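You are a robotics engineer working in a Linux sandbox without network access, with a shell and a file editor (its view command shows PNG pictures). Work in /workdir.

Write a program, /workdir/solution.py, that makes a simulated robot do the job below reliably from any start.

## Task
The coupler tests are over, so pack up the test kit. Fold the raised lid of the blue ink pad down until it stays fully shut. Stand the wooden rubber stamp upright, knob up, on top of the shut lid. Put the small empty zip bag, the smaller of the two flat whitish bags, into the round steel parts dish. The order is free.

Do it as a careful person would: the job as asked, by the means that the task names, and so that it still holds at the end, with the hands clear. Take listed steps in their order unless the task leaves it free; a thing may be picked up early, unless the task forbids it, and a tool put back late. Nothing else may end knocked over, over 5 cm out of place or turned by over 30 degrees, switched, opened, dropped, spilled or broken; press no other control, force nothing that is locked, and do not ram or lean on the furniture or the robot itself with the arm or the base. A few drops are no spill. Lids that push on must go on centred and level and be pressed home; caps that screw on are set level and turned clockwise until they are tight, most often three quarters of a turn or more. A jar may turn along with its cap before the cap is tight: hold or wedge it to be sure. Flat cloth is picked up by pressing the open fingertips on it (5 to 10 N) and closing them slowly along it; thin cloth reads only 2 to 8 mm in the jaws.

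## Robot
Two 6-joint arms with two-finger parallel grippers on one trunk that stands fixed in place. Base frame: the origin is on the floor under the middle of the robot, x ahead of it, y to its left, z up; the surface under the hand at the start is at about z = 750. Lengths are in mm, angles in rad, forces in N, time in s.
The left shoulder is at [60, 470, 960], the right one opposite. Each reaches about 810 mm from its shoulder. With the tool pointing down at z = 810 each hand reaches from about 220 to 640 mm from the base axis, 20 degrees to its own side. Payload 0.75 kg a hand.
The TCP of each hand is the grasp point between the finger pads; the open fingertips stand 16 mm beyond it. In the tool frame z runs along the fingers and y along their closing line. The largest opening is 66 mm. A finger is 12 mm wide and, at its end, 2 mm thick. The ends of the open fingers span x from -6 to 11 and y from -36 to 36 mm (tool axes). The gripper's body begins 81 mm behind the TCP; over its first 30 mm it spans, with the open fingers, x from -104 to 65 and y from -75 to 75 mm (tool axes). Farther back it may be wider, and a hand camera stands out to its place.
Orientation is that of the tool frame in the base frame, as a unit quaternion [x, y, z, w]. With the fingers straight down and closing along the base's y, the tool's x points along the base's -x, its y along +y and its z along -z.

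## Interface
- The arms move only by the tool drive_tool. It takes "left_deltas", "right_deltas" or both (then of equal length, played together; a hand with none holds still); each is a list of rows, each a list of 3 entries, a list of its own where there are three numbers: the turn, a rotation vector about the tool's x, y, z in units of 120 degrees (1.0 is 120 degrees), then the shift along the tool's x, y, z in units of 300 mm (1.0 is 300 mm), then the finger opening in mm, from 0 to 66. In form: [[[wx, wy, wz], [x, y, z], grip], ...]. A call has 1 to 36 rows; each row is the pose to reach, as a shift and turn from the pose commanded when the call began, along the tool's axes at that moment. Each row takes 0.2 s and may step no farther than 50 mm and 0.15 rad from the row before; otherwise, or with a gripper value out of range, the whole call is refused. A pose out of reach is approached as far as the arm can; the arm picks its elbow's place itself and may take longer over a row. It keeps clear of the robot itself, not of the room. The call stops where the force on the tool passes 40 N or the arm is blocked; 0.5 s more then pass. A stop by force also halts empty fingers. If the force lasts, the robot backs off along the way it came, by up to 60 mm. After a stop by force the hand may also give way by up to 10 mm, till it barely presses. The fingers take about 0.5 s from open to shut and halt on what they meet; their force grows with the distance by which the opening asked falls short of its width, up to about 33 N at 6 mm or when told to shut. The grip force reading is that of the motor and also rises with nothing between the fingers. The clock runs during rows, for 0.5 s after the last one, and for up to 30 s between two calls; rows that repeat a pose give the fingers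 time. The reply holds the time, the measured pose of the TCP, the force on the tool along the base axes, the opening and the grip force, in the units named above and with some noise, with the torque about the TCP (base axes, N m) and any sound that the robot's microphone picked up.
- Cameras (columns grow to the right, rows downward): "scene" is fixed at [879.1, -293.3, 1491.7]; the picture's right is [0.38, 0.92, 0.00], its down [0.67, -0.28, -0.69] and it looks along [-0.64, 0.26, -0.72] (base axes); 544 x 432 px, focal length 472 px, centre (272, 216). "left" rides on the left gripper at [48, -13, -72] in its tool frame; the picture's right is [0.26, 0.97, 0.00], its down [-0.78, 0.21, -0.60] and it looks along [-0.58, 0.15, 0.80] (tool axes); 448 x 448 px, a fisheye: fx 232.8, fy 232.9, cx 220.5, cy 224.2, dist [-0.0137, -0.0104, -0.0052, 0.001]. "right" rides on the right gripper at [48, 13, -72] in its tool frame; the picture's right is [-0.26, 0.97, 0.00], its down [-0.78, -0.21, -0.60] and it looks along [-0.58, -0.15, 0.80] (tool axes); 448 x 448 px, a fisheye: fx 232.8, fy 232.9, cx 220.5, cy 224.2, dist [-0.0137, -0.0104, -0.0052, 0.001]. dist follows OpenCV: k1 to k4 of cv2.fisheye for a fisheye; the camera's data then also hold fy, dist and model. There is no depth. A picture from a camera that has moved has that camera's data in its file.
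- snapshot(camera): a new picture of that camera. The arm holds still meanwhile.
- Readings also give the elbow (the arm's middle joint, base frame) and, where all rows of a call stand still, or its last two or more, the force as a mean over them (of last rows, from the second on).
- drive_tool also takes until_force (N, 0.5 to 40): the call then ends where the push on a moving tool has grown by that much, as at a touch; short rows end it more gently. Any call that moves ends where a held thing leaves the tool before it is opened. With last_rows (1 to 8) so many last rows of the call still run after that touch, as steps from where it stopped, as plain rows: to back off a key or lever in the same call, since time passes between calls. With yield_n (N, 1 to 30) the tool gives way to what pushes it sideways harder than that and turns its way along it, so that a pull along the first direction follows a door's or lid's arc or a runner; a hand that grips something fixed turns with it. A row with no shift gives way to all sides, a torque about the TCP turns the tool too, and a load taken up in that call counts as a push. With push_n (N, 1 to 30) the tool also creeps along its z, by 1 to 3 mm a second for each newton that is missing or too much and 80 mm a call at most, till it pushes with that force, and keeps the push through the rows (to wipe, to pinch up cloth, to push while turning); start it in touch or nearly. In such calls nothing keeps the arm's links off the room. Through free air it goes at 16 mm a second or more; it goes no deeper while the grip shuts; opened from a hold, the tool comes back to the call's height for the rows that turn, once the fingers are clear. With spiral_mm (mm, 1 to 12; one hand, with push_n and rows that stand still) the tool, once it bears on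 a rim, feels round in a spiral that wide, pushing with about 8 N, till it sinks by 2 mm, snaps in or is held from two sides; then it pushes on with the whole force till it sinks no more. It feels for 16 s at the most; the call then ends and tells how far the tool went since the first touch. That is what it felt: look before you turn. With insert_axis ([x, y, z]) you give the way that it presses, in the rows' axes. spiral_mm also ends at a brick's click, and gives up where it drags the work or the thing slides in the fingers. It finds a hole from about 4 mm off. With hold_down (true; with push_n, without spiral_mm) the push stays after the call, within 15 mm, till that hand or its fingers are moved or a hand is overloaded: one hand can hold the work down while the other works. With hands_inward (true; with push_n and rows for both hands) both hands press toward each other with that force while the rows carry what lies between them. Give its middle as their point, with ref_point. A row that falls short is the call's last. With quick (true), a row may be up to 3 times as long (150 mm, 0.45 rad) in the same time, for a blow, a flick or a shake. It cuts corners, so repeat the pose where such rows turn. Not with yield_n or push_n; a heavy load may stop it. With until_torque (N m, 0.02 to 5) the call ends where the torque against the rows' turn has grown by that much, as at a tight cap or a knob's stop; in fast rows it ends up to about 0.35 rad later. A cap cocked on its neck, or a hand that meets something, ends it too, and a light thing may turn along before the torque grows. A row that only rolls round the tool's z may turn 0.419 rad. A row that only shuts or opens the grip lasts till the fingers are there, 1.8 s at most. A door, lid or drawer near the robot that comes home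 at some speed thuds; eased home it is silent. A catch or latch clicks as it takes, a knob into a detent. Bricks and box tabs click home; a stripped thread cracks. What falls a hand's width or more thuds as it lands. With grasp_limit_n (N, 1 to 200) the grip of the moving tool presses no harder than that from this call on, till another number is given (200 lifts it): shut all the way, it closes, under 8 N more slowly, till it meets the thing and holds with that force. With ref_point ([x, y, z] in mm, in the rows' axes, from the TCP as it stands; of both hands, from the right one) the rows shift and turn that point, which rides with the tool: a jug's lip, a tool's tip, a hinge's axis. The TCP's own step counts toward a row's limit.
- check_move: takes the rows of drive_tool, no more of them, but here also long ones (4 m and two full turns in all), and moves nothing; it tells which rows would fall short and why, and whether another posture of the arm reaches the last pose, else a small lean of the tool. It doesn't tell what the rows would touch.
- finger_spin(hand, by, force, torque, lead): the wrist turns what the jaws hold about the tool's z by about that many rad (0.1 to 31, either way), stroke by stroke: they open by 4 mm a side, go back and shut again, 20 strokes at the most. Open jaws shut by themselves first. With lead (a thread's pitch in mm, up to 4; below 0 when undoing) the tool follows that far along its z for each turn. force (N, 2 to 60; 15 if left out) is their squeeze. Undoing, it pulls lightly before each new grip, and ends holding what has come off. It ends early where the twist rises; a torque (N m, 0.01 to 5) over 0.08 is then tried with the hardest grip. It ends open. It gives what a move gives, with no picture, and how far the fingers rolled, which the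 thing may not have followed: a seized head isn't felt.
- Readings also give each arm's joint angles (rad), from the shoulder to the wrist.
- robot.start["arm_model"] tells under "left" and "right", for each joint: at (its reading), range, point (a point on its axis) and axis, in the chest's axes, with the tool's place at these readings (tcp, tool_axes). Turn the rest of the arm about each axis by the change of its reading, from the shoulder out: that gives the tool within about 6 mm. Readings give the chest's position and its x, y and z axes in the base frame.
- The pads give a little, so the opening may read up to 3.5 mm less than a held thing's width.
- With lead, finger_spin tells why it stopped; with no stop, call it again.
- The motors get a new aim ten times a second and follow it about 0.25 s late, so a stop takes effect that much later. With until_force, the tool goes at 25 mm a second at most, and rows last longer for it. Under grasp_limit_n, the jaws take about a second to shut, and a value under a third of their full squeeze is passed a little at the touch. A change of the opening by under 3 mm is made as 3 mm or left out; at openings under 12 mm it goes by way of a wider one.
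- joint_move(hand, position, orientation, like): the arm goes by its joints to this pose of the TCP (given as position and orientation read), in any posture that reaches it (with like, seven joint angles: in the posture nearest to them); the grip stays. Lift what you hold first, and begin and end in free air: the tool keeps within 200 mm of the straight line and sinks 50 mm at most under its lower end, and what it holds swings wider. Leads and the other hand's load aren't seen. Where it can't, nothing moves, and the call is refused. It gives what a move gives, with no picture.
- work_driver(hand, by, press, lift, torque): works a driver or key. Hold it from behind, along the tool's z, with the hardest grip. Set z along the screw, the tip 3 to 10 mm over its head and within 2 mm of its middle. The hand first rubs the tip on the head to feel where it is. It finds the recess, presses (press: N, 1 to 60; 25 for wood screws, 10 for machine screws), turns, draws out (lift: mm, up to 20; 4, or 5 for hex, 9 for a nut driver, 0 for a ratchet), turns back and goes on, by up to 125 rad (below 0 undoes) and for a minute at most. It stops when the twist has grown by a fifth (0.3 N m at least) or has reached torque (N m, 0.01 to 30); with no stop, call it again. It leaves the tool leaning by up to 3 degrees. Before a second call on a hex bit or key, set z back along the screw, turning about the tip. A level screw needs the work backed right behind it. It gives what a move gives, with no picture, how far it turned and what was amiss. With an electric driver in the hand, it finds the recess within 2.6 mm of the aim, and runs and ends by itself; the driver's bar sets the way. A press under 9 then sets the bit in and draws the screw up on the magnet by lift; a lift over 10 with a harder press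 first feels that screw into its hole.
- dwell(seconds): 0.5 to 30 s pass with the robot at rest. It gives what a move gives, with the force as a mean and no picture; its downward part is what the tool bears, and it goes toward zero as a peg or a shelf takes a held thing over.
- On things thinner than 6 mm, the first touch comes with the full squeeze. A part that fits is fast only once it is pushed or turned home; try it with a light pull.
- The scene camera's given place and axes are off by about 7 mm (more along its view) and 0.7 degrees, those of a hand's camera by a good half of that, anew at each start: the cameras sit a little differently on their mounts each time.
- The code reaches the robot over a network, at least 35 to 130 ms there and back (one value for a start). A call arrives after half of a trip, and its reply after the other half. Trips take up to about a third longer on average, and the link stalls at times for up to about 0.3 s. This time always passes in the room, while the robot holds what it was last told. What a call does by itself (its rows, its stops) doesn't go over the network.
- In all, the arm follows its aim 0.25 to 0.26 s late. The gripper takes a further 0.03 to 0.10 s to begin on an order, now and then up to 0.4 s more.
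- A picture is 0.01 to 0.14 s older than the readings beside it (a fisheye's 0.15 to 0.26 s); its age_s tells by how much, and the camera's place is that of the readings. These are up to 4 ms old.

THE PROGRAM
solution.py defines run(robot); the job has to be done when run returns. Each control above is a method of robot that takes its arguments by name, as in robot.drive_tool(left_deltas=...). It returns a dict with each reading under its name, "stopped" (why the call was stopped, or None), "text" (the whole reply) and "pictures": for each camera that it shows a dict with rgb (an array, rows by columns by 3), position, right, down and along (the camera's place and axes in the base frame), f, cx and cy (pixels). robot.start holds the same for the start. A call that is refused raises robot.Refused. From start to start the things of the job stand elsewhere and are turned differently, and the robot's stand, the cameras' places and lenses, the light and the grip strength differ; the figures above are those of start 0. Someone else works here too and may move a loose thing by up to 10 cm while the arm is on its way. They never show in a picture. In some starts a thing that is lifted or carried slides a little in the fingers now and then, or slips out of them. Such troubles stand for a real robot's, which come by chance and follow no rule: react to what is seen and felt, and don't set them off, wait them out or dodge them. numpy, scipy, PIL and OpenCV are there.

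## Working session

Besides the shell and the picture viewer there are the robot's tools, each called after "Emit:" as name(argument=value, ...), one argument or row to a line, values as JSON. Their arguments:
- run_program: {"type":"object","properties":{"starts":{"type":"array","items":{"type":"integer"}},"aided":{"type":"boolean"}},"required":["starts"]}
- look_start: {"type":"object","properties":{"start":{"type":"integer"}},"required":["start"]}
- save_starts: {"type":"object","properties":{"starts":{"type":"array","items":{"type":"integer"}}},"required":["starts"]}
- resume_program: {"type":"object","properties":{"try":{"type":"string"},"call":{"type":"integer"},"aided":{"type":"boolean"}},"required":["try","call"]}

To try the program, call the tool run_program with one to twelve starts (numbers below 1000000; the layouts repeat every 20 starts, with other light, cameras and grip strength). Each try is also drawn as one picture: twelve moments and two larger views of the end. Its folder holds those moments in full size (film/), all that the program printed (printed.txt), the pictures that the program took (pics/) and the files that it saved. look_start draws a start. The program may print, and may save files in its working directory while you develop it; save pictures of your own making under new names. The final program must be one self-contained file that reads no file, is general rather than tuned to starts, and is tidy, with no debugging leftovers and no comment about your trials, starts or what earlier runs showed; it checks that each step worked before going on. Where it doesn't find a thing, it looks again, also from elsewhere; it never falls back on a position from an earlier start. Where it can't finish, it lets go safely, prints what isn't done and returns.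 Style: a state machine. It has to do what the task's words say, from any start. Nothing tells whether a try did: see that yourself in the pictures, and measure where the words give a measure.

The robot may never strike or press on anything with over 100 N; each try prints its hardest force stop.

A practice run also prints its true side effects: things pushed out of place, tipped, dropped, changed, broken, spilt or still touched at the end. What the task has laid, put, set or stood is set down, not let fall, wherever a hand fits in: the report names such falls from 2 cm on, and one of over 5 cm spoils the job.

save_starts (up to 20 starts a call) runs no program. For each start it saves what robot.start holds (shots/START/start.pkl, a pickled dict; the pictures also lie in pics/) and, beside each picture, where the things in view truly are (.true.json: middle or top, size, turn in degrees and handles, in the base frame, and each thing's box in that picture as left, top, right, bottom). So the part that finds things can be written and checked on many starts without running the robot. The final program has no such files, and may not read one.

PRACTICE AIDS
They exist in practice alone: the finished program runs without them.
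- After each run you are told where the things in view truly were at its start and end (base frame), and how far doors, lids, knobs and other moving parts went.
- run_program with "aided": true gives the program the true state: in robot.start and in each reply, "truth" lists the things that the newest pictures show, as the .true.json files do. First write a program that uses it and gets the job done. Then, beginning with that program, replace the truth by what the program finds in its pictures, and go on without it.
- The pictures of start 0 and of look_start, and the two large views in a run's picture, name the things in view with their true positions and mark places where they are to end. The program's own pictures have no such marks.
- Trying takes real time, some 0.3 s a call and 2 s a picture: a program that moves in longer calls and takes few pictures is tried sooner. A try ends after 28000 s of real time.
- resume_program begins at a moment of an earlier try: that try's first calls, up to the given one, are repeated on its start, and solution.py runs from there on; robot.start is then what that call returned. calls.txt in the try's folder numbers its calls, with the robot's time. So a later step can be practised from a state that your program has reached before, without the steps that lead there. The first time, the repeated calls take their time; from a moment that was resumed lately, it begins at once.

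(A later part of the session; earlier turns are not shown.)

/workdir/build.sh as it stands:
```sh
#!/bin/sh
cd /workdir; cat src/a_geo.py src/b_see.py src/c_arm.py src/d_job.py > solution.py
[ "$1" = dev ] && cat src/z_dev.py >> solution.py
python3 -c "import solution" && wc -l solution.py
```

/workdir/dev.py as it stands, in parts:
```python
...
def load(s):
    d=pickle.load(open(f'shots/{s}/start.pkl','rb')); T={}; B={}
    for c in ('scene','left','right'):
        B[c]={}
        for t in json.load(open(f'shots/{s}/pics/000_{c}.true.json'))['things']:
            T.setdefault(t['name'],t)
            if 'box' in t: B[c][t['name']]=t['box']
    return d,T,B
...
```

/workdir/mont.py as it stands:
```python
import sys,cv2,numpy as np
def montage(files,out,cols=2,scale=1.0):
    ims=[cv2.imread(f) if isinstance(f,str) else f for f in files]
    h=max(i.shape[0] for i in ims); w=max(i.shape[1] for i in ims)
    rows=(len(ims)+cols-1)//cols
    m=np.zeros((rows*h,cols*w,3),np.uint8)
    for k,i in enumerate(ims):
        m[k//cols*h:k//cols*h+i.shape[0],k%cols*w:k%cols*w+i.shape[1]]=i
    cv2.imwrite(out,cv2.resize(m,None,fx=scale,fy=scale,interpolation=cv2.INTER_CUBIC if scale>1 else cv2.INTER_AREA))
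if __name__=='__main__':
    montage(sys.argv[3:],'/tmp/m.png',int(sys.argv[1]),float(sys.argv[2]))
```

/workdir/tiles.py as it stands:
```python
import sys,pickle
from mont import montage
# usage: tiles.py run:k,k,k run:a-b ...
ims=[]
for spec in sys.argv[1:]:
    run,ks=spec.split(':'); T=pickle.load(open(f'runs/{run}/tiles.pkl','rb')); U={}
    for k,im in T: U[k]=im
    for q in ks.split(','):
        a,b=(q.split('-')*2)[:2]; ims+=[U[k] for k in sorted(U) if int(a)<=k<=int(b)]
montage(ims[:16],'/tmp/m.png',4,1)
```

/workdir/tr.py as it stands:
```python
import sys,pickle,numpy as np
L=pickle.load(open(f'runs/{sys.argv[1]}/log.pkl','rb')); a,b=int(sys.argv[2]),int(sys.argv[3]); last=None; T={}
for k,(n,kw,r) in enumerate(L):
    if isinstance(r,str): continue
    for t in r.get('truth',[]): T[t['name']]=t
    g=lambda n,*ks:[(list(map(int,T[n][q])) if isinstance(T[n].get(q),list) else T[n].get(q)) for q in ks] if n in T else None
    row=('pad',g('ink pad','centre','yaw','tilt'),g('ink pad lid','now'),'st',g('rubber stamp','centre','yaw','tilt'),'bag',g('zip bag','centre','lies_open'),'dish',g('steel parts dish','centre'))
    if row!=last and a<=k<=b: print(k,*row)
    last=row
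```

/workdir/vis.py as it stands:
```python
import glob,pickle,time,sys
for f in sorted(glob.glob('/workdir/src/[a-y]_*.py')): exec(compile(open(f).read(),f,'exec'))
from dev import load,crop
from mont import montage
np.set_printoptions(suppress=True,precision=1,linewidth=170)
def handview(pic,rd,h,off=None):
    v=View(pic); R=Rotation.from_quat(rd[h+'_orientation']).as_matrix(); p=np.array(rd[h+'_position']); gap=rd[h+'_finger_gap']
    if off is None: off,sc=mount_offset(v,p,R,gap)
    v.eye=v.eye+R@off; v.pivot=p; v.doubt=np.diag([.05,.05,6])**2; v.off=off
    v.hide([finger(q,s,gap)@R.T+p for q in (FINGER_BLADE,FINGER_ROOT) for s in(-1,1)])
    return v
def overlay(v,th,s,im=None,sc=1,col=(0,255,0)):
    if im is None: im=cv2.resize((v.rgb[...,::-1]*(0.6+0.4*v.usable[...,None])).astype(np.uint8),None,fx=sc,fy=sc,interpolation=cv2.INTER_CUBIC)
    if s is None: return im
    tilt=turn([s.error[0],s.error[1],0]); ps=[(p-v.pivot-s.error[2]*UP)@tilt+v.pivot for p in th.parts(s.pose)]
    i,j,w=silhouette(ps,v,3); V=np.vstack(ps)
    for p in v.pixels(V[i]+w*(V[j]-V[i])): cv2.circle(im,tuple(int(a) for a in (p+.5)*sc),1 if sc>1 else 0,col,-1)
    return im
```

```bash
cd /workdir && sed -n 14,40p runs/016_start28/out.txt; python3 tr.py 016_start28 0 20; echo; grep -n -A70 "== pinch_bag" runs/016_start29/out.txt | cut -c1-220 | head -110
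```

```text
0 == reach_lid right
1     r 16 [ 280.1 -469.4  999.6] gap 65.9 F [11.8  0.6  5.5]
1        miss [ 0.1  0.6 -0.4] [-1.  -0.6  0.2] sides [-1 -1  1  0 -1 -1] extra [0 0 0 0 0 0]
2     l 32 [271.1 206.5 919.2] gap 65.9 F [  9.1 -11.8  -1.3]
2        miss [0.5 1.2 0.2] [ 0.1 -0.  -0.2] sides [-1 -1  1 -1 -1 -1] extra [0 0 0 0 0 0]
3  > ink pad refind 0.81 [295.7 181.1 750. ] [ 39.5   0.    0.  109.9] err [-1.8  3.4  0.7]
4     l 6 [234.8 256.4 858.4] gap 0.0 F [  8.5 -10.1  -4.6]
4        miss [1.  0.3 0.5] [-0.3  0.1  0. ] sides [ 1 -1  1 -1 -1  1] extra [0 0 0 0 0 0]
5  > ink pad refind 0.89 [293.4 177.4 750. ] [ 39.    0.    0.  108.4] err [-0.1 -0.4 -1. ]
6     l 10 [233.9 251.2 813.4] gap 0.0 F [ 1.5 -1.1  6.9]
6        miss [ 0.7 -0.6  2.8] [-0.3  0.1 -0.1] sides [ 1  1  1 -1 -1  1] extra [0 0 0 0 0 0]
7  > ink pad search none
7  > ink pad refind none
7 !! the ink pad is not in sight
7 == recover left
7 == get_clear left
8     l 10 [232.7 251.3 912. ] gap 0.0 F [ 1.1 -1.1 -9.8]
8        miss [-1.2  0.1 -3.3] [ 0.2 -0.1 -0.1] sides [ 1 -1 -1  1  1 -1] extra [ 3  9  2 -6 -6  7]
8 == choose left
8 == search left
8 == reach_lid left
9     l 8 [270.3 205.8 919.8] gap 65.9 F [-8.1  9.6 -1.9]
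9        miss [-0.4  0.4  0.5] [-0.1  0.2 -0.1] sides [-1  1 -1  1  1 -1] extra [0 0 0 0 0 0]
10  > ink pad search 0.94 [294.9 107.  750. ] [ 20.6   0.    0.  110.1] err [ 0.4  0.6 -0.4]
10  > ink pad refind 0.94 [294.9 107.  750. ] [ 20.6   0.    0.  110.1] err [ 0.4  0.6 -0.4]
10 !! the ink pad has moved
10 == recover left
0 pad [[295, 181, 757], 42.0, 0] [110.5] st [[309, -108, 788], -66.0, 0] bag [[613, -152, 754], 1.0] dish [[299, -399, 771]]
6 pad [[297, 116, 757], 24.0, 0] [112.4] st [[309, -108, 788], -66.0, 0] bag [[613, -152, 754], 1.0] dish [[299, -399, 771]]
7 pad [[297, 106, 757], 22.0, 0] [112.4] st [[309, -108, 788], -66.0, 0] bag [[613, -152, 754], 1.0] dish [[299, -399, 771]]
8 pad [[297, 106, 757], 23.0, 0] [112.4] st [[309, -108, 788], -66.0, 0] bag [[613, -152, 754], 1.0] dish [[299, -399, 771]]
19 pad [[297, 105, 757], 22.0, 0] [110.5] st [[309, -108, 788], -66.0, 0] bag [[613, -152, 754], 1.0] dish [[299, -399, 771]]
20 pad [[297, 105, 757], 22.0, 0] [108.7] st [[309, -108, 788], -66.0, 0] bag [[613, -152, 754], 1.0] dish [[299, -399, 771]]

162:79 == pinch_bag right
163-80     r 5 [ 618.3 -201.   776.9] gap 36.1 F [-11.4  -6.2   3.4]
164-80        miss [-0.6 -1.1 -1.4] [-0.1 -0.2 -0.3] sides [ 1  1  1  1 -1 -1] extra [  0 -11  29   5 -21  -7]
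165-81     r 3 [ 618.4 -200.9  776.4] gap 36.1 F [-3.3 -2.   5.2]
166-81        miss [0.1 0.1 1.5] [ 0.1  0.1 -0. ] sides [ 1  1  1  1 -1 -1] extra [ 2 -5 11  2 -6  3]
167-82     r 3 [ 618.5 -200.6  775.2] gap 36.1 F [ 0.1 -0.4  5.3]
168-83     r 3 [ 617.8 -200.7  772.7] gap 36.1 F [-0.7 -1.2  5.1]
169-84     r 3 [ 617.9 -200.6  772.5] gap 35.9 F [-6.4 -3.8  6.6]
170-85     r 3 [ 618.3 -200.4  772.4] gap 36.1 F [-7.3 -3.4  8.3]
171-86     r 3 [ 619.1 -200.   772.4] gap 36.1 F [ 1.  -0.5  8.6]
172-87     r 3 [ 619.6 -199.8  772.3] gap 36.1 F [ 0.5 -0.3 10.4]
173-88     r 3 [ 619.7 -199.6  772.5] gap 36.1 F [-12.   -6.2  12.6]
174-89     r 3 [ 621.5 -198.2  772.1] gap 30.6 F [-5.6 -2.9 12.2]
175-90     r 3 [ 621.6 -197.8  772.6] gap 18.7 F [ 3.   1.8 11.7] stopped in row 2 (right hand): the held thing left the tool; the commanded pose is now the measured one
176-90 !! the right arm was stopped: stopped in row 2 (right hand): the held thing left the tool; the commanded pose is now the measured one
177-90 == recover right
178-90 == get_clear right
179-91     r 14 [ 621.5 -198.3  914. ] gap 18.5 F [-24.9 -11.9  -4.1]
180-91        miss [-0.1 -0.5 -2.6] [ 0.   0.2 -0.3] sides [ 0  1 -1  0  1  0] extra [0 0 0 0 0 0]
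181-91 == choose right
182-91 == search right
183-91 == reach_bag right
184-92     r 11 [ 580.8 -219.4  887.2] gap 36.3 F [9.9 4.5 3.5]
185-92        miss [-3.3 -2.7 -8.7] [0.3 1.  0.2] sides [ 0  1  1 -1 -1  1] extra [0 0 0 0 0 0]
186-93  > zip bag refind 0.57 [ 618.  -199.5  753. ] [12.  0.  0.  0.] err [0. 0. 0.]
187-94     r 6 [ 611.3 -204.   821.3] gap 36.3 F [-18.9  -9.8   2.6]
188-94        miss [-0.6 -1.6  0.3] [0.2 0.4 0.4] sides [ 0  1 -1  1 -1 -1] extra [0 0 0 0 0 0]
189-95  > level [ 0.  -0.2 -0.1]
190-95  > zip bag refind 0.49 [ 618.  -199.5  753. ] [12.  0.  0.  0.] err [0. 0. 0.]
191-96     r 7 [ 623.6 -197.3  786.8] gap 36.3 F [-16.6  -8.4   4.1]
192-96        miss [ 0.8 -0.1  0.3] [0.1 0.1 0.2] sides [ 0  1 -1  1 -1 -1] extra [0 0 0 0 0 0]
193-97  > level [-0.3 -0.   0.6]
194-97  > zip bag refind none
195-97 !! the zip bag is not in sight
196-97 == recover right
197-97 == get_clear right
198-98     r 13 [ 621.9 -197.3  908.2] gap 36.3 F [-18.1  -8.2  -4.9]
199-98        miss [-1.7  0.  -7.9] [-0.2  0.4  0.1] sides [ 0  1 -1  1  1 -1] extra [ 0 -4  9  3 -7 -6]
200-98 == choose right
201-98 == search right
202-98 == reach_bag right
203-99     r 11 [ 584.2 -216.1  887.7] gap 36.3 F [7.4 3.6 3.9]
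204-99        miss [-2.2 -1.3 -7.1] [0.2 0.7 0.6] sides [-1  1  1  1 -1 -1] extra [0 0 0 0 0 0]
205-100  > zip bag refind 0.58 [ 618.  -199.5  753. ] [12.  0.  0.  0.] err [0. 0. 0.]
206-101     r 6 [ 610.7 -202.6  820. ] gap 36.3 F [-19.8  -8.7   2.8]
207-101        miss [-1.2 -0.2 -0.4] [-0.1  0.1  0.1] sides [-1  1 -1  1 -1 -1] extra [0 0 0 0 0 0]
208-102  > level [ 0.3 -0.1 -0.6]
209-102  > zip bag refind 0.53 [ 619.5 -199.5  753. ] [12.  0.  0.  0.] err [0. 0. 0.]
210-103     r 9 [ 624.1 -197.9  786.5] gap 36.3 F [-24.8 -10.8   3.1]
211-103        miss [-0.2 -0.7 -0.1] [-0.1 -0.2  0.3] sides [-1  1 -1 -1  1 -1] extra [0 0 0 0 0 0]
212-104  > level [0.  0.5 0.1]
213-104  > zip bag refind none
214-104 !! the zip bag is not in sight
215-104 == recover right
216-104 == get_clear right
217-105     r 13 [ 625.5 -198.4  916. ] gap 36.3 F [-27.2 -13.2  -4. ]
218-105        miss [ 1.4 -0.5 -0.7] [ 0.4  0.2 -0.3] sides [-1  1 -1 -1  1 -1] extra [  2   6 -13  -3  10  -2]
219-105 == choose right
220-105 == search right
221-105 == reach_bag right
222-106     r 11 [ 584.4 -219.6  889. ] gap 36.3 F [6.3 2.5 4.4]
223-106        miss [-1.3 -3.8 -5.7] [0.4 0.4 0.2] sides [-1  1  1 -1 -1 -1] extra [0 0 0 0 0 0]
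224-107  > zip bag refind 0.57 [ 616.5 -199.5  753. ] [12.  0.  0.  0.] err [0. 0. 0.]
225-108     r 7 [ 610.4 -204.   821.6] gap 36.3 F [-21.3 -10.6   0.7]
226-108        miss [-1.1 -2.1  0.5] [-0.1  0.1  0.3] sides [ 1  1 -1  1  1 -1] extra [0 0 0 0 0 0]
227-109  > level [-0.1 -0.5  0.2]
228-109  > zip bag refind 0.53 [ 619.5 -199.5  753. ] [12.  0.  0.  0.] err [0. 0. 0.]
229-110     r 8 [ 623.9 -196.   786.8] gap 36.3 F [-18.7  -9.    4. ]
230-110        miss [-0.4  1.2  0.5] [-0.1 -0.   0.2] sides [ 1  1 -1  1 -1 -1] extra [0 0 0 0 0 0]
231-111  > level [ 0.1  0.5 -0.7]
232-111  > zip bag refind none
```

```bash
cd /workdir && python3 - <<'E'
import pickle,numpy as np
L=pickle.load(open('runs/016_start28/log.pkl','rb'))
rows=L[6][1]['left_deltas']
for r in rows: print(np.round(np.array(r[0])*120,2),np.round(np.array(r[1])*300,1),r[2])
print([L[k][2]['time_s'] for k in range(4,9)])
open('solution.py','w').write(f'''
import numpy as np
rows={rows!r}
def show(tag,r):
    t={{x['name']:x for x in r.get('truth',[])}}
    print(tag,r['time_s'],r['left_position'],r['left_ft_force'],t.get('ink pad',{{}}).get('centre'),t.get('ink pad',{{}}).get('yaw'),t.get('ink pad',{{}}).get('tilt'),t.get('ink pad lid',{{}}).get('now'))
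def run(robot):
    show('start',robot.start)
    show('scene',robot.snapshot(camera='scene'))
    for k in range(8):
        show('row',robot.drive_tool(left_deltas=[[[0,0,0],[0,0,6.7/300],0]]))
        show('scene',robot.snapshot(camera='scene'))
    for k in range(4): show('scene',robot.snapshot(camera='scene'))
    show('up',robot.drive_tool(left_deltas=[[[0,0,0],[0,0,-20*k/300],0] for k in range(1,6)]))
''')
E
head -8 runs/016_start28/calls.txt | cut -c1-150
```

```text
[ 0.45 -1.3   0.14] [-2.2 -1.7  7.2] 0.0
[ 0.48 -1.37  0.14] [-2.6 -0.7 13.9] 0.0
[ 0.5  -1.44  0.14] [-3.   0.3 20.6] 0.0
[ 0.53 -1.5   0.13] [-3.3  1.3 27.4] 0.0
[ 0.56 -1.57  0.13] [-3.7  2.2 34.1] 0.0
[ 0.58 -1.64  0.13] [-4.1  3.2 40.9] 0.0
[ 0.61 -1.71  0.13] [-4.5  4.2 47.6] 0.0
[ 0.64 -1.78  0.12] [-4.8  5.2 54.4] 0.0
[ 0.64 -1.78  0.12] [-4.8  5.2 54.4] 0.0
[ 0.64 -1.78  0.12] [-4.8  5.2 54.4] 0.0
1 10.3 s drive_tool
2 17.3 s drive_tool
3 17.4 s snapshot
4 24.4 s drive_tool
5 24.5 s snapshot
6 27.2 s drive_tool
7 27.3 s snapshot
8 31.1 s drive_toolTraceback (most recent call last):
  File "<stdin>", line 5, in <module>
KeyError: 'time_s'
```

Emit:
resume_program(
  try="016_start28",
  call=5,
  aided=true,
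)

```text
start 28: the program crashed; ended at 24 s after 0 calls; force stops 0; side effects: none; picture: runs/017_start28/film.png
truly, at the start (base frame, mm): ink pad lid middle [258.0, 222.0, 790.0], turned to 110.5 degrees (shut 0.0, open 178.0); rubber stamp middle [309.0, -108.0, 788.0], turned -66.0 degrees; ink pad middle [295.0, 181.0, 757.0], turned 42.0 degrees; zip bag middle [613.0, -152.0, 754.0], its own corners [[586.0, -129.0, 753.0], [594.0, -181.0, 754.0], [639.0, -174.0, 754.0], [632.0, -123.0, 753.0]], 100% lying open; dish top [299.0, -399.0, 764.0], turned 73.0 degrees; tweezers middle [503.0, 184.0, 757.0], turned -58.0 degrees; black height gauge middle [529.0, -89.0, 763.0], turned -154.0 degrees; tweezers leg middle [505.0, 189.0, 757.0], turned to -0.0 degrees (shut 0.0, open 5.0); scratched height gauge middle [545.0, -31.0, 759.0], turned 180.0 degrees; studded height gauge middle [566.0, -66.0, 759.0], turned -82.0 degrees; sprue offcut middle [313.0, -395.0, 765.0], turned 108.0 degrees; whisker coupler middle [565.0, -9.0, 760.0], turned 95.0 degrees; steel parts dish middle [299.0, -399.0, 771.0], turned 73.0 degrees; sprue offcut middle [285.0, -405.0, 765.0], turned 93.0 degrees; grey height gauge middle [586.0, -24.0, 760.0], turned -53.0 degrees; coupler box middle [583.0, 4.0, 754.0], turned -132.0 degrees
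truly, at the end (base frame, mm): ink pad lid middle [258.0, 222.0, 790.0], turned to 110.5 degrees (shut 0.0, open 178.0); rubber stamp middle [309.0, -108.0, 788.0], turned -66.0 degrees; ink pad middle [295.0, 181.0, 757.0], turned 42.0 degrees; zip bag middle [613.0, -152.0, 754.0], its own corners [[586.0, -129.0, 753.0], [594.0, -181.0, 754.0], [639.0, -174.0, 754.0], [632.0, -123.0, 753.0]], 100% lying open; dish top [299.0, -399.0, 764.0], turned 73.0 degrees; steel parts dish middle [299.0, -399.0, 771.0], turned 73.0 degrees; sprue offcut middle [313.0, -395.0, 765.0], turned 108.0 degrees; tweezers middle [503.0, 184.0, 757.0], turned -58.0 degrees; tweezers leg middle [505.0, 189.0, 757.0], turned to -0.0 degrees (shut 0.0, open 5.0); model shunter middle [510.0, -585.0, 794.0], turned -90.0 degrees; speed knob middle [621.0, -612.0, 818.0], turned to 0.0 degrees (shut 0.0, open 270.0); leaflet bag middle [580.0, -320.0, 753.0], its own corners [[540.0, -279.0, 753.0], [536.0, -356.0, 753.0], [619.0, -362.0, 753.0], [624.0, -284.0, 753.0]], 100% lying open; open wagon middle [510.0, -770.0, 785.0], turned -90.0 degrees; whisker coupler middle [565.0, -9.0, 760.0], turned 95.0 degrees; scratched height gauge middle [545.0, -31.0, 759.0], turned 180.0 degrees; coupler box middle [583.0, 4.0, 754.0], turned -132.0 degrees
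truly, parts that move: ink pad lid turns from 0 (shut) to 178 (open) degrees: 110.5 at the start, 110.5 to 110.5 on the way, 110.5 at the end; tweezers leg turns from 0 (shut) to 5 (open) degrees: -0 at the start, -0 to -0 on the way, -0 at the end; speed knob turns from 0 (shut) to 270 (open) degrees: 0 at the start, 0 to 0 on the way, 0 at the end
Traceback (most recent call last):
  File "solution.py", line 1455, in run
    try: _run(REC)
         ~~~~^^^^^
  File "solution.py", line 1389, in run
    state = state()
  File "solution.py", line 1423, in g
    try: return f(self)
                ~^^^^^^
  File "solution.py", line 995, in survey
    views = [View(pictures["scene"])] + [arm.view_of(pictures[arm.name]) for arm in self.arms]
                  ~~~~~~~~^^^^^^^^^
KeyError: 'scene'
```

```bash
cd /workdir && cat > solution.py <<'E'
import numpy as np
def show(tag,r):
    t={x['name']:x for x in r.get('truth',[])}
    print(tag,r.get('time_s'),r.get('left_position'),r.get('left_ft_force'),t.get('ink pad',{}).get('centre'),t.get('ink pad',{}).get('yaw'),t.get('ink pad',{}).get('tilt'),t.get('ink pad lid',{}).get('now'))
def run(robot):
    show('start',robot.start)
    show('scene',robot.snapshot(camera='scene'))
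    for k in range(8):
        show('row',robot.drive_tool(left_deltas=[[[0,0,0],[-0.6/300,0.65/300,6.7/300],0]]))
        show('scene',robot.snapshot(camera='scene'))
    for k in range(4): show('scene',robot.snapshot(camera='scene'))
    show('up',robot.drive_tool(left_deltas=[[[0,0,0],[0,0,-20*k/300],0] for k in range(1,6)]))
E
```

```text
(no output)
```

Emit:
resume_program(
  try="016_start28",
  call=5,
  aided=true,
)

```text
start 28: the program ran to its end; ended at 34 s after 22 calls; force stops 0; side effects: none; picture: runs/018_start28/film.png
truly, at the start (base frame, mm): ink pad lid middle [258.0, 222.0, 790.0], turned to 110.5 degrees (shut 0.0, open 178.0); rubber stamp middle [309.0, -108.0, 788.0], turned -66.0 degrees; ink pad middle [295.0, 181.0, 757.0], turned 42.0 degrees; zip bag middle [613.0, -152.0, 754.0], its own corners [[586.0, -129.0, 753.0], [594.0, -181.0, 754.0], [639.0, -174.0, 754.0], [632.0, -123.0, 753.0]], 100% lying open; dish top [299.0, -399.0, 764.0], turned 73.0 degrees; tweezers middle [503.0, 184.0, 757.0], turned -58.0 degrees; black height gauge middle [529.0, -89.0, 763.0], turned -154.0 degrees; tweezers leg middle [505.0, 189.0, 757.0], turned to -0.0 degrees (shut 0.0, open 5.0); scratched height gauge middle [545.0, -31.0, 759.0], turned 180.0 degrees; studded height gauge middle [566.0, -66.0, 759.0], turned -82.0 degrees; sprue offcut middle [313.0, -395.0, 765.0], turned 108.0 degrees; whisker coupler middle [565.0, -9.0, 760.0], turned 95.0 degrees; steel parts dish middle [299.0, -399.0, 771.0], turned 73.0 degrees; sprue offcut middle [285.0, -405.0, 765.0], turned 93.0 degrees; grey height gauge middle [586.0, -24.0, 760.0], turned -53.0 degrees; coupler box middle [583.0, 4.0, 754.0],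 turned -132.0 degrees
truly, at the end (base frame, mm): ink pad lid middle [275.0, 158.0, 790.0], turned to 112.4 degrees (shut 0.0, open 178.0); rubber stamp middle [309.0, -108.0, 788.0], turned -66.0 degrees; ink pad middle [297.0, 106.0, 757.0], turned 23.0 degrees; zip bag middle [613.0, -152.0, 754.0], its own corners [[586.0, -129.0, 753.0], [594.0, -181.0, 754.0], [639.0, -174.0, 754.0], [632.0, -123.0, 753.0]], 100% lying open; dish top [299.0, -399.0, 764.0], turned 73.0 degrees; steel parts dish middle [299.0, -399.0, 771.0], turned 73.0 degrees; sprue offcut middle [313.0, -395.0, 765.0], turned 108.0 degrees; tweezers middle [503.0, 184.0, 757.0], turned -58.0 degrees; model shunter middle [510.0, -585.0, 794.0], turned -90.0 degrees; tweezers leg middle [505.0, 189.0, 757.0], turned to -0.0 degrees (shut 0.0, open 5.0); speed knob middle [621.0, -612.0, 818.0], turned to 0.0 degrees (shut 0.0, open 270.0); leaflet bag middle [580.0, -320.0, 753.0], its own corners [[540.0, -279.0, 753.0], [536.0, -356.0, 753.0], [619.0, -362.0, 753.0], [624.0, -284.0, 753.0]], 100% lying open; open wagon middle [510.0, -770.0, 785.0], turned -90.0 degrees
truly, parts that move: ink pad lid turns from 0 (shut) to 178 (open) degrees: 110.5 at the start, 110.5 to 112.4 on the way, 112.4 at the end; tweezers leg turns from 0 (shut) to 5 (open) degrees: -0 at the start, -0 to -0 on the way, -0 at the end; speed knob turns from 0 (shut) to 270 (open) degrees: 0 at the start, 0 to 0 on the way, 0 at the end
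start 24.5 [234.7, 256.4, 858.4] [9.3, -9.9, -5.1] [295.0, 181.0, 757.0] 42.0 0 110.5
scene None None None [295.0, 181.0, 757.0] 42.0 0 110.5
row 25.4 [235.0, 254.7, 856.8] [5.4, -5.4, 0.7] [295.0, 181.0, 757.0] 42.0 0 110.5
scene None None None [295.0, 181.0, 757.0] 42.0 0 110.5
row 26.4 [235.4, 252.2, 854.1] [2.0, 0.3, 7.5] [295.0, 181.0, 757.0] 42.0 0 110.5
scene None None None [295.0, 181.0, 757.0] 42.0 0 110.5
row 27.3 [234.3, 251.9, 847.0] [2.1, -0.9, 7.0] [295.0, 181.0, 757.0] 42.0 0 110.5
scene None None None [295.0, 181.0, 757.0] 42.0 0 110.5
row 28.1 [234.3, 251.8, 840.5] [2.0, -1.3, 6.9] [295.0, 181.0, 757.0] 42.0 0 110.5
scene None None None [295.0, 181.0, 757.0] 42.0 0 110.5
row 29.0 [234.1, 251.0, 833.9] [2.0, -1.2, 7.1] [295.0, 181.0, 757.0] 42.0 0 110.5
scene None None None [295.0, 181.0, 757.0] 42.0 0 110.5
row 29.9 [234.2, 250.2, 827.9] [1.2, -1.1, 6.5] [295.0, 181.0, 757.0] 42.0 0 110.5
scene None None None [295.0, 181.0, 757.0] 42.0 0 110.5
row 30.7 [233.6, 250.8, 821.0] [1.0, -0.5, 6.7] [295.0, 181.0, 757.0] 42.0 0 110.5
scene None None None [295.0, 181.0, 757.0] 42.0 0 110.5
row 31.6 [233.8, 250.0, 814.4] [2.7, -1.9, 7.1] [295.0, 181.0, 757.0] 42.0 0 110.5
scene None None None [295.0, 181.0, 757.0] 42.0 0 110.5
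scene None None None [295.0, 174.0, 757.0] 40.0 0 111.9
scene None None None [296.0, 151.0, 757.0] 34.0 0 112.4
scene None None None [296.0, 129.0, 757.0] 28.0 0 112.4
scene None None None [296.0, 119.0, 757.0] 25.0 0 112.4
up 33.6 [222.9, 255.5, 901.0] [1.6, -0.7, -10.5] [297.0, 106.0, 757.0] 23.0 0 112.4
```

```bash
cd /workdir && python3 tr.py 016_start28 17 140 | cut -c1-110 | awk 'NR%3==1'; grep "==" runs/016_start28/out.txt | tr '\n' ';'; cat > solution.py <<'E'
def run(robot):
    robot.dwell(seconds=0.5)
E
```

```text
19 pad [[297, 105, 757], 22.0, 0] [110.5] st [[309, -108, 788], -66.0, 0] bag [[613, -152, 754], 1.0] dish [[2
22 pad [[297, 105, 757], 22.0, 0] [98.5] st [[309, -108, 788], -66.0, 0] bag [[613, -152, 754], 1.0] dish [[29
26 pad [[297, 105, 757], 22.0, 0] [83.1] st [[309, -108, 788], -66.0, 0] bag [[613, -152, 754], 1.0] dish [[29
30 pad [[298, 105, 757], 22.0, 0] [66.9] st [[309, -108, 788], -66.0, 0] bag [[613, -152, 754], 1.0] dish [[29
34 pad [[298, 105, 757], 22.0, 0] [47.8] st [[309, -108, 788], -66.0, 0] bag [[613, -152, 754], 1.0] dish [[29
37 pad [[298, 105, 757], 22.0, 0] [30.9] st [[309, -108, 788], -66.0, 0] bag [[613, -152, 754], 1.0] dish [[29
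41 pad [[298, 105, 757], 22.0, 0] [13.2] st [[309, -108, 788], -66.0, 0] bag [[613, -152, 754], 1.0] dish [[29
44 pad [[298, 105, 757], 22.0, 0] [5.0] st [[309, -108, 788], -66.0, 0] bag [[613, -152, 754], 1.0] dish [[299
48 pad [[298, 103, 757], 22.0, 0] [-0.0] st [[309, -108, 788], -66.0, 0] bag [[613, -152, 754], 1.0] dish [[29
63 pad [[299, 102, 757], 22.0, 0] [-0.0] st [[297, 109, 838], -55.0, 1] bag [[613, -152, 754], 1.0] dish [[299
68 pad [[299, 102, 757], 22.0, 0] [-0.0] st [[298, 101, 808], -55.0, 1] bag [[613, -152, 754], 1.0] dish [[299
72 pad [[299, 102, 757], 22.0, 0] [-0.0] st [[299, 103, 806], -55.0, 2] bag [[613, -152, 754], 1.0] dish [[299
91 pad [[299, 102, 757], 22.0, 0] [-0.0] st [[298, 103, 806], -55.0, 0] bag [[613, -151, 753], 1.0] dish [[299
96 pad [[299, 102, 757], 22.0, 0] [-0.0] st [[298, 103, 806], -55.0, 0] bag [[616, -149, 753], 1.0] dish [[299
100 pad [[299, 102, 757], 22.0, 0] [-0.0] st [[298, 103, 806], -55.0, 0] bag [[616, -147, 758], 0.58] dish [[2
103 pad [[299, 102, 757], 22.0, 0] [-0.0] st [[298, 103, 806], -55.0, 0] bag [[301, -399, 843], 0.38] dish [[2
108 pad [[299, 102, 757], 22.0, 0] [-0.0] st [[298, 103, 806], -55.0, 0] bag [[289, -398, 776], 0.4] dish [[29
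0 == survey right;0 == choose right;0 == search right;0 == reach_lid right;7 == recover left;7 == get_clear left;8 == choose left;8 == search left;8 == reach_lid left;10 == recover left;10 == get_clear left;10 == choose left;10 == search left;10 == reach_lid left;17 == fold_lid left;45 == press_lid left;51 == choose left;51 == search left;51 == reach_stamp left;55 == approach_knob right;59 == grip_stamp right;62 == carry_stamp right;64 == set_stamp right;77 == check_stamp right;78 == choose right;78 == search right;78 == reach_bag right;86 == pinch_bag right;102 == carry_bag right;106 == drop_bag right;114 == check_bag right;115 == choose right;115 == review right;118 == check_stamp left;119 == choose left;119 == finish left;
```

Emit:
resume_program(
  try="016_start28",
  call=20,
)

```text
start 28: the program ran to its end; ended at 62 s after 1 calls; force stops 0; side effects: ink pad was pushed out of place; ink pad lid is still touched; picture: runs/019_start28/film.png
truly, at the start (base frame, mm): ink pad lid middle [258.0, 222.0, 790.0], turned to 110.5 degrees (shut 0.0, open 178.0); rubber stamp middle [309.0, -108.0, 788.0], turned -66.0 degrees; ink pad middle [295.0, 181.0, 757.0], turned 42.0 degrees; zip bag middle [613.0, -152.0, 754.0], its own corners [[586.0, -129.0, 753.0], [594.0, -181.0, 754.0], [639.0, -174.0, 754.0], [632.0, -123.0, 753.0]], 100% lying open; dish top [299.0, -399.0, 764.0], turned 73.0 degrees; tweezers middle [503.0, 184.0, 757.0], turned -58.0 degrees; black height gauge middle [529.0, -89.0, 763.0], turned -154.0 degrees; tweezers leg middle [505.0, 189.0, 757.0], turned to -0.0 degrees (shut 0.0, open 5.0); scratched height gauge middle [545.0, -31.0, 759.0], turned 180.0 degrees; studded height gauge middle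 [566.0, -66.0, 759.0], turned -82.0 degrees; sprue offcut middle [313.0, -395.0, 765.0], turned 108.0 degrees; whisker coupler middle [565.0, -9.0, 760.0], turned 95.0 degrees; steel parts dish middle [299.0, -399.0, 771.0], turned 73.0 degrees; sprue offcut middle [285.0, -405.0, 765.0], turned 93.0 degrees; grey height gauge middle [586.0, -24.0, 760.0], turned -53.0 degrees; coupler box middle [583.0, 4.0, 754.0], turned -132.0 degrees
truly, at the end (base frame, mm): ink pad lid middle [277.0, 155.0, 791.0], turned to 108.4 degrees (shut 0.0, open 178.0); rubber stamp middle [309.0, -108.0, 788.0], turned -66.0 degrees; ink pad middle [297.0, 105.0, 757.0], turned 22.0 degrees; zip bag middle [613.0, -152.0, 754.0], its own corners [[586.0, -129.0, 753.0], [594.0, -181.0, 754.0], [639.0, -174.0, 754.0], [632.0, -123.0, 753.0]], 100% lying open; dish top [299.0, -399.0, 764.0], turned 73.0 degrees; tweezers middle [503.0, 184.0, 757.0], turned -58.0 degrees; sprue offcut middle [285.0, -405.0, 765.0], turned 93.0 degrees; tweezers leg middle [505.0, 189.0, 757.0], turned to -0.0 degrees (shut 0.0, open 5.0); steel parts dish middle [299.0, -399.0, 771.0], turned 73.0 degrees; sprue offcut middle [313.0, -395.0, 765.0], turned 108.0 degrees; model shunter middle [510.0, -585.0, 794.0], turned -90.0 degrees; whisker coupler middle [565.0, -9.0, 760.0], turned 95.0 degrees; scratched height gauge middle [545.0, -31.0, 759.0], turned 180.0 degrees; coupler box middle [583.0, 4.0, 754.0], turned -132.0 degrees; black height gauge middle [529.0, -89.0, 763.0], turned -154.0 degrees; grey height gauge middle [586.0, -24.0, 760.0], turned -53.0 degrees
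truly, parts that move: ink pad lid turns from 0 (shut) to 178 (open) degrees: 110.5 at the start, 108.4 to 112.4 on the way, 108.4 at the end; tweezers leg turns from 0 (shut) to 5 (open) degrees: -0 at the start, -0 to -0 on the way, -0 at the end
```

Emit:
resume_program(
  try="016_start28",
  call=17,
)

```text
start 28: the program ran to its end; ended at 57 s after 1 calls; force stops 0; side effects: none; picture: runs/020_start28/film.png
truly, at the start (base frame, mm): ink pad lid middle [258.0, 222.0, 790.0], turned to 110.5 degrees (shut 0.0, open 178.0); rubber stamp middle [309.0, -108.0, 788.0], turned -66.0 degrees; ink pad middle [295.0, 181.0, 757.0], turned 42.0 degrees; zip bag middle [613.0, -152.0, 754.0], its own corners [[586.0, -129.0, 753.0], [594.0, -181.0, 754.0], [639.0, -174.0, 754.0], [632.0, -123.0, 753.0]], 100% lying open; dish top [299.0, -399.0, 764.0], turned 73.0 degrees; tweezers middle [503.0, 184.0, 757.0], turned -58.0 degrees; black height gauge middle [529.0, -89.0, 763.0], turned -154.0 degrees; tweezers leg middle [505.0, 189.0, 757.0], turned to -0.0 degrees (shut 0.0, open 5.0); scratched height gauge middle [545.0, -31.0, 759.0], turned 180.0 degrees; studded height gauge middle [566.0, -66.0, 759.0], turned -82.0 degrees; sprue offcut middle [313.0, -395.0, 765.0], turned 108.0 degrees; whisker coupler middle [565.0, -9.0, 760.0], turned 95.0 degrees; steel parts dish middle [299.0, -399.0, 771.0], turned 73.0 degrees; sprue offcut middle [285.0, -405.0, 765.0], turned 93.0 degrees; grey height gauge middle [586.0, -24.0, 760.0], turned -53.0 degrees; coupler box middle [583.0, 4.0, 754.0], turned -132.0 degrees
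truly, at the end (base frame, mm): ink pad lid middle [275.0, 158.0, 790.0], turned to 112.4 degrees (shut 0.0, open 178.0); rubber stamp middle [309.0, -108.0, 788.0], turned -66.0 degrees; ink pad middle [297.0, 106.0, 757.0], turned 23.0 degrees; zip bag middle [613.0, -152.0, 754.0], its own corners [[586.0, -129.0, 753.0], [594.0, -181.0, 754.0], [639.0, -174.0, 754.0], [632.0, -123.0, 753.0]], 100% lying open; dish top [299.0, -399.0, 764.0], turned 73.0 degrees; tweezers middle [503.0, 184.0, 757.0], turned -58.0 degrees; steel parts dish middle [299.0, -399.0, 771.0], turned 73.0 degrees; sprue offcut middle [313.0, -395.0, 765.0], turned 108.0 degrees; tweezers leg middle [505.0, 189.0, 757.0], turned to -0.0 degrees (shut 0.0, open 5.0); model shunter middle [510.0, -585.0, 794.0], turned -90.0 degrees; whisker coupler middle [565.0, -9.0, 760.0], turned 95.0 degrees; scratched height gauge middle [545.0, -31.0, 759.0], turned 180.0 degrees; coupler box middle [583.0, 4.0, 754.0], turned -132.0 degrees; cross screwdriver middle [620.0, 360.0, 765.0], turned -4.0 degrees; black height gauge middle [529.0, -89.0, 763.0], turned -154.0 degrees; small screwdriver middle [540.0, 505.0, 754.0], turned 28.0 degrees
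truly, parts that move: ink pad lid turns from 0 (shut) to 178 (open) degrees: 110.5 at the start, 110.5 to 112.4 on the way, 112.4 at the end; tweezers leg turns from 0 (shut) to 5 (open) degrees: -0 at the start, -0 to -0 on the way, -0 at the end
```

Emit:
resume_program(
  try="014_start27",
  call=22,
)

```text
start 27: the program ran to its end; ended at 56 s after 1 calls; force stops 0; side effects: ink pad lid is still touched; picture: runs/021_start27/film.png
truly, at the start (base frame, mm): ink pad lid middle [367.0, 90.0, 790.0], turned to 110.5 degrees (shut 0.0, open 178.0); rubber stamp middle [267.0, -60.0, 788.0], turned -166.0 degrees; ink pad middle [336.0, 136.0, 757.0], turned -146.0 degrees; zip bag middle [613.0, -102.0, 754.0], its own corners [[586.0, -79.0, 753.0], [594.0, -131.0, 754.0], [639.0, -124.0, 754.0], [632.0, -72.0, 753.0]], 100% lying open; dish top [322.0, -231.0, 764.0], turned -111.0 degrees; steel parts dish middle [322.0, -231.0, 771.0], turned -111.0 degrees; sprue offcut middle [308.0, -234.0, 765.0], turned -76.0 degrees; tweezers middle [503.0, 234.0, 757.0], turned -58.0 degrees; tweezers leg middle [505.0, 239.0, 757.0], turned to -0.0 degrees (shut 0.0, open 5.0); black height gauge middle [529.0, -38.0, 763.0], turned -154.0 degrees; scratched height gauge middle [545.0, 19.0, 759.0], turned 180.0 degrees; studded height gauge middle [566.0, -16.0, 759.0], turned -82.0 degrees; grey height gauge middle [586.0, 26.0, 760.0], turned -53.0 degrees; blister pack middle [643.0, 119.0, 756.0], turned -96.0 degrees; brown height gauge middle [620.0, 30.0, 761.0], turned 0.0 degrees; leaflet bag middle [580.0, -270.0, 753.0], its own corners [[541.0, -228.0, 753.0], [536.0, -306.0, 753.0], [619.0, -312.0, 753.0], [624.0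, -234.0, 753.0]], 100% lying open
truly, at the end (base frame, mm): ink pad lid middle [355.0, 164.0, 793.0], turned to 99.7 degrees (shut 0.0, open 178.0); rubber stamp middle [267.0, -60.0, 788.0], turned -166.0 degrees; ink pad middle [341.0, 211.0, 757.0], turned -164.0 degrees; zip bag middle [613.0, -102.0, 754.0], its own corners [[586.0, -79.0, 753.0], [594.0, -131.0, 754.0], [639.0, -124.0, 754.0], [632.0, -72.0, 753.0]], 100% lying open; dish top [322.0, -231.0, 764.0], turned -111.0 degrees; tweezers middle [503.0, 234.0, 757.0], turned -58.0 degrees; tweezers leg middle [505.0, 239.0, 757.0], turned to -0.0 degrees (shut 0.0, open 5.0); scratched height gauge middle [545.0, 19.0, 759.0], turned 180.0 degrees; black height gauge middle [529.0, -38.0, 763.0], turned -154.0 degrees; grey height gauge middle [586.0, 26.0, 760.0], turned -53.0 degrees; studded height gauge middle [566.0, -16.0, 759.0], turned -82.0 degrees; blister pack middle [643.0, 119.0, 756.0], turned -96.0 degrees; brown height gauge middle [620.0, 30.0, 761.0], turned 0.0 degrees; coupler sprue middle [632.0, -6.0, 756.0], turned -65.0 degrees; model shunter middle [510.0, -535.0, 794.0], turned -90.0 degrees; eared box sprue middle [668.0, 30.0, 754.0], turned -93.0 degrees
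truly, parts that move: ink pad lid turns from 0 (shut) to 178 (open) degrees: 110.5 at the start, 99.7 to 113 on the way, 99.7 at the end; tweezers leg turns from 0 (shut) to 5 (open) degrees: -0 at the start, -0 to -0 on the way, -0 at the end
```

```bash
cd /workdir && ./build.sh dev && python3 tiles.py 016_start29:72-80,93,95,97,104 && cat rp.py && grep -n "zip bag refind" runs/016_start*/out.txt runs/014*/out.txt | awk '{print $1,$6}' | sed 's/runs.//; s/.out.txt:[0-9]*:/ /' | awk '{a[$1]=a[$1]" "$3} END{for(k in a) print k,a[k]}' | sort
```

```text
1472 solution.py
exec(open('vis.py').read())
def getlog(run): return pickle.load(open(f'runs/{run}/log.pkl','rb'))
def shots(run):
    """yield k,hand,view,reading,truth for hand pictures"""
    L=getlog(run); rd=L[0][2]; off={}; T={}
    for h in('left','right'):
        p=np.array(rd[h+'_position']); R=Rotation.from_quat(rd[h+'_orientation']).as_matrix()
        off[h]=mount_offset(View(rd['pictures'][h]),p,R,rd[h+'_finger_gap'])
    for k,(n,kw,r) in enumerate(L):
        if isinstance(r,str): continue
        for t in r.get('truth',[]): T[t['name']]=t
        if n=='drive_tool': rd=r
        if n=='snapshot' and kw['camera']!='scene':
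            h=kw['camera']; pic=r['pictures'][h]
            if rd[h+'_finger_gap']>32 and off[h][1]<.85:
                o=mount_offset(View(pic),np.array(rd[h+'_position']),Rotation.from_quat(rd[h+'_orientation']).as_matrix(),rd[h+'_finger_gap'])
                if o[1]>off[h][1]: off[h]=o
            yield k,h,handview(pic,rd,h,off[h][0]),rd,dict(T)
014_start16  0.79 0.8 0.7
014_start17  0.77 0.83 0.7
014_start18  0.8 0.79 0.72
014_start19  0.79 0.81 0.66
014_start21  0.83 0.79 0.64
014_start22  0.66 0.81 0.56
014_start23  0.78 0.77 0.69
014_start24  0.8 0.8 0.71
014_start25  0.79 0.8 0.68
014_start27  0.48 0.79 0.68
014_start28  0.78 0.79 none 0.75 0.74 0.7
016_start28  0.78 0.78 0.74
016_start29  0.82 0.79 0.74 0.57 0.49 none 0.58 0.53 none 0.57 0.53 none 0.58 0.45 none 0.59 0.42 none 0.55 none
016_start30  0.8 0.81 0.66
016_start31  0.79 0.84 0.67
```

View /tmp/m.png

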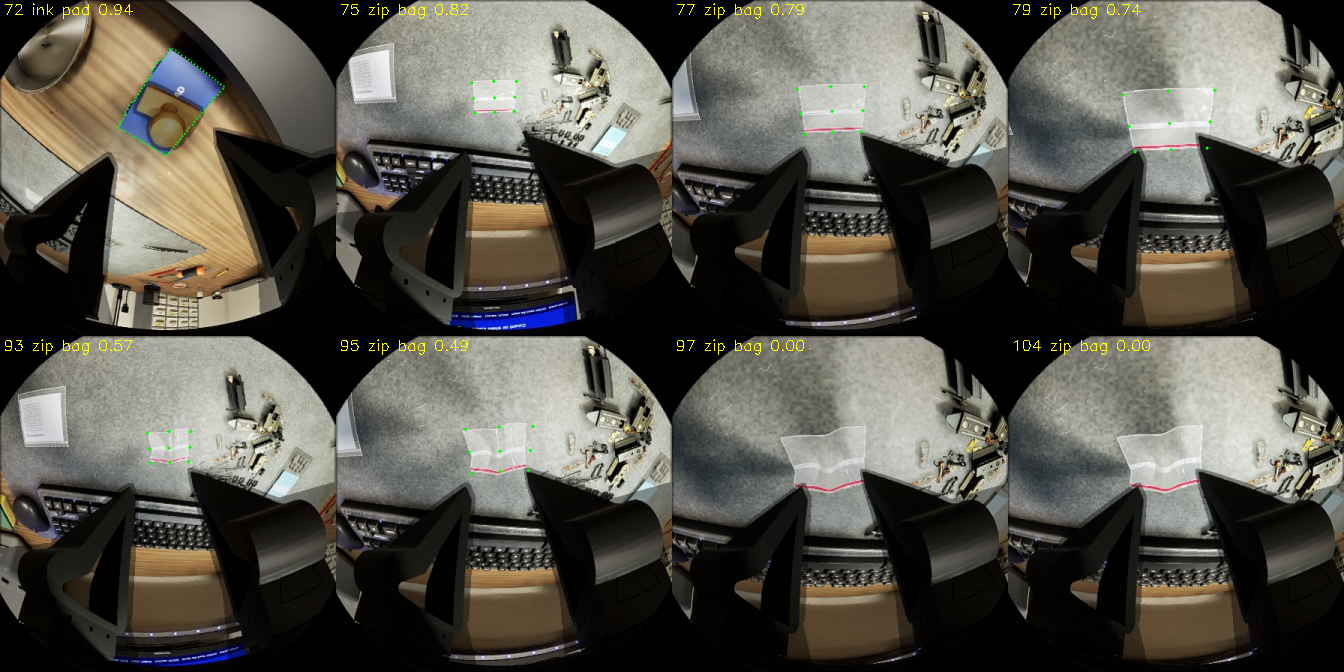

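```bash
cd /workdir && grep -n -B8 -A3 "zip bag refind none" runs/014_start28/out.txt | cut -c1-160; python3 tr.py 014_start28 70 125 | cut -c60-200; python3 tiles.py 014_start28:79-92;  cat vis.py | head -30
```

```text
174-83        miss [1.4 2.1 2.9] [-0.7 -0.1  0.1] sides [-1  1 -1 -1  1  1] extra [0 0 0 0 0 0]
175-84  > level [-1.3 -0.8 -4.5]
176-84  > zip bag refind 0.79 [ 616.5 -159.   753. ] [6. 0. 0. 0.] err [0. 0. 0.]
177-85     r 8 [ 619.5 -154.6  786.6] gap 35.9 F [-29.4 -15.9   2.6]
178-85        miss [-0.   2.7  3.4] [-0.4  0.1 -0. ] sides [-1  1 -1  1  1 -1] extra [0 0 0 0 0 0]
179-86     r 4 [ 620.6 -158.7  781.6] gap 35.9 F [29.5 16.5 -4.7]
180-86        miss [ 1.1 -1.4 -1.6] [-0.1 -0.2  0.3] sides [-1 -1  1 -1 -1  1] extra [ -1  -3  18  -8 -16   3]
181-87  > level [0.2 0.2 8.5]
182:87  > zip bag refind none
183-87 !! the zip bag is not in sight
184-87 == recover right
185-88     r 12 [ 620.6 -159.1  902.6] gap 35.9 F [-4.4 -2.  -8.3]
 -56.0, 2] bag [[613, -152, 754], 1.0] dish [[299, -399, 771]]
 -56.0, 2] bag [[613, -152, 754], 1.0] dish [[299, -399, 771]]
 -56.0, 2] bag [[613, -152, 754], 1.0] dish [[299, -399, 771]]
 -56.0, 2] bag [[613, -152, 754], 1.0] dish [[299, -399, 771]]
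 -56.0, 0] bag [[613, -152, 754], 1.0] dish [[299, -399, 771]]
 -56.0, 0] bag [[613, -152, 753], 1.0] dish [[299, -399, 771]]
, -56.0, 0] bag [[613, -151, 753], 1.0] dish [[299, -399, 771]]
, -56.0, 0] bag [[615, -151, 753], 1.0] dish [[299, -399, 771]]
, -56.0, 0] bag [[615, -150, 753], 1.0] dish [[299, -399, 771]]
, -56.0, 0] bag [[617, -149, 753], 1.0] dish [[299, -399, 771]]
, -56.0, 0] bag [[619, -149, 755], 0.98] dish [[299, -399, 771]]
, -56.0, 0] bag [[619, -150, 756], 0.79] dish [[299, -399, 771]]
, -56.0, 0] bag [[619, -148, 757], 0.67] dish [[299, -399, 771]]
, -56.0, 0] bag [[620, -147, 757], 0.52] dish [[299, -399, 771]]
, -56.0, 0] bag [[621, -149, 785], 0.48] dish [[299, -399, 771]]
, -56.0, 0] bag [[300, -399, 843], 0.4] dish [[299, -399, 771]]
, -56.0, 0] bag [[300, -399, 843], 0.41] dish [[299, -399, 771]]
, -56.0, 0] bag [[285, -395, 822], 0.41] dish [[299, -399, 771]]
, -56.0, 0] bag [[285, -396, 775], 0.44] dish [[299, -399, 771]]
, -56.0, 0] bag [[284, -396, 775], 0.44] dish [[299, -399, 771]]
, -56.0, 0] bag [[284, -397, 769], 0.65] dish [[299, -399, 771]]
, -56.0, 0] bag [[285, -397, 769], 0.72] dish [[299, -399, 771]]
import glob,pickle,time,sys
for f in sorted(glob.glob('/workdir/src/[a-y]_*.py')): exec(compile(open(f).read(),f,'exec'))
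from dev import load,crop
from mont import montage
np.set_printoptions(suppress=True,precision=1,linewidth=170)
def handview(pic,rd,h,off=None):
    v=View(pic); R=Rotation.from_quat(rd[h+'_orientation']).as_matrix(); p=np.array(rd[h+'_position']); gap=rd[h+'_finger_gap']
    if off is None: off,sc=mount_offset(v,p,R,gap)
    v.eye=v.eye+R@off; v.pivot=p; v.doubt=np.diag([.05,.05,6])**2; v.off=off
    v.hide([finger(q,s,gap)@R.T+p for q in (FINGER_BLADE,FINGER_ROOT) for s in(-1,1)])
    return v
def overlay(v,th,s,im=None,sc=1,col=(0,255,0)):
    if im is None: im=cv2.resize((v.rgb[...,::-1]*(0.6+0.4*v.usable[...,None])).astype(np.uint8),None,fx=sc,fy=sc,interpolation=cv2.INTER_CUBIC)
    if s is None: return im
    tilt=turn([s.error[0],s.error[1],0]); ps=[(p-v.pivot-s.error[2]*UP)@tilt+v.pivot for p in th.parts(s.pose)]
    i,j,w=silhouette(ps,v,3); V=np.vstack(ps)
    for p in v.pixels(V[i]+w*(V[j]-V[i])): cv2.circle(im,tuple(int(a) for a in (p+.5)*sc),1 if sc>1 else 0,col,-1)
    return im
```

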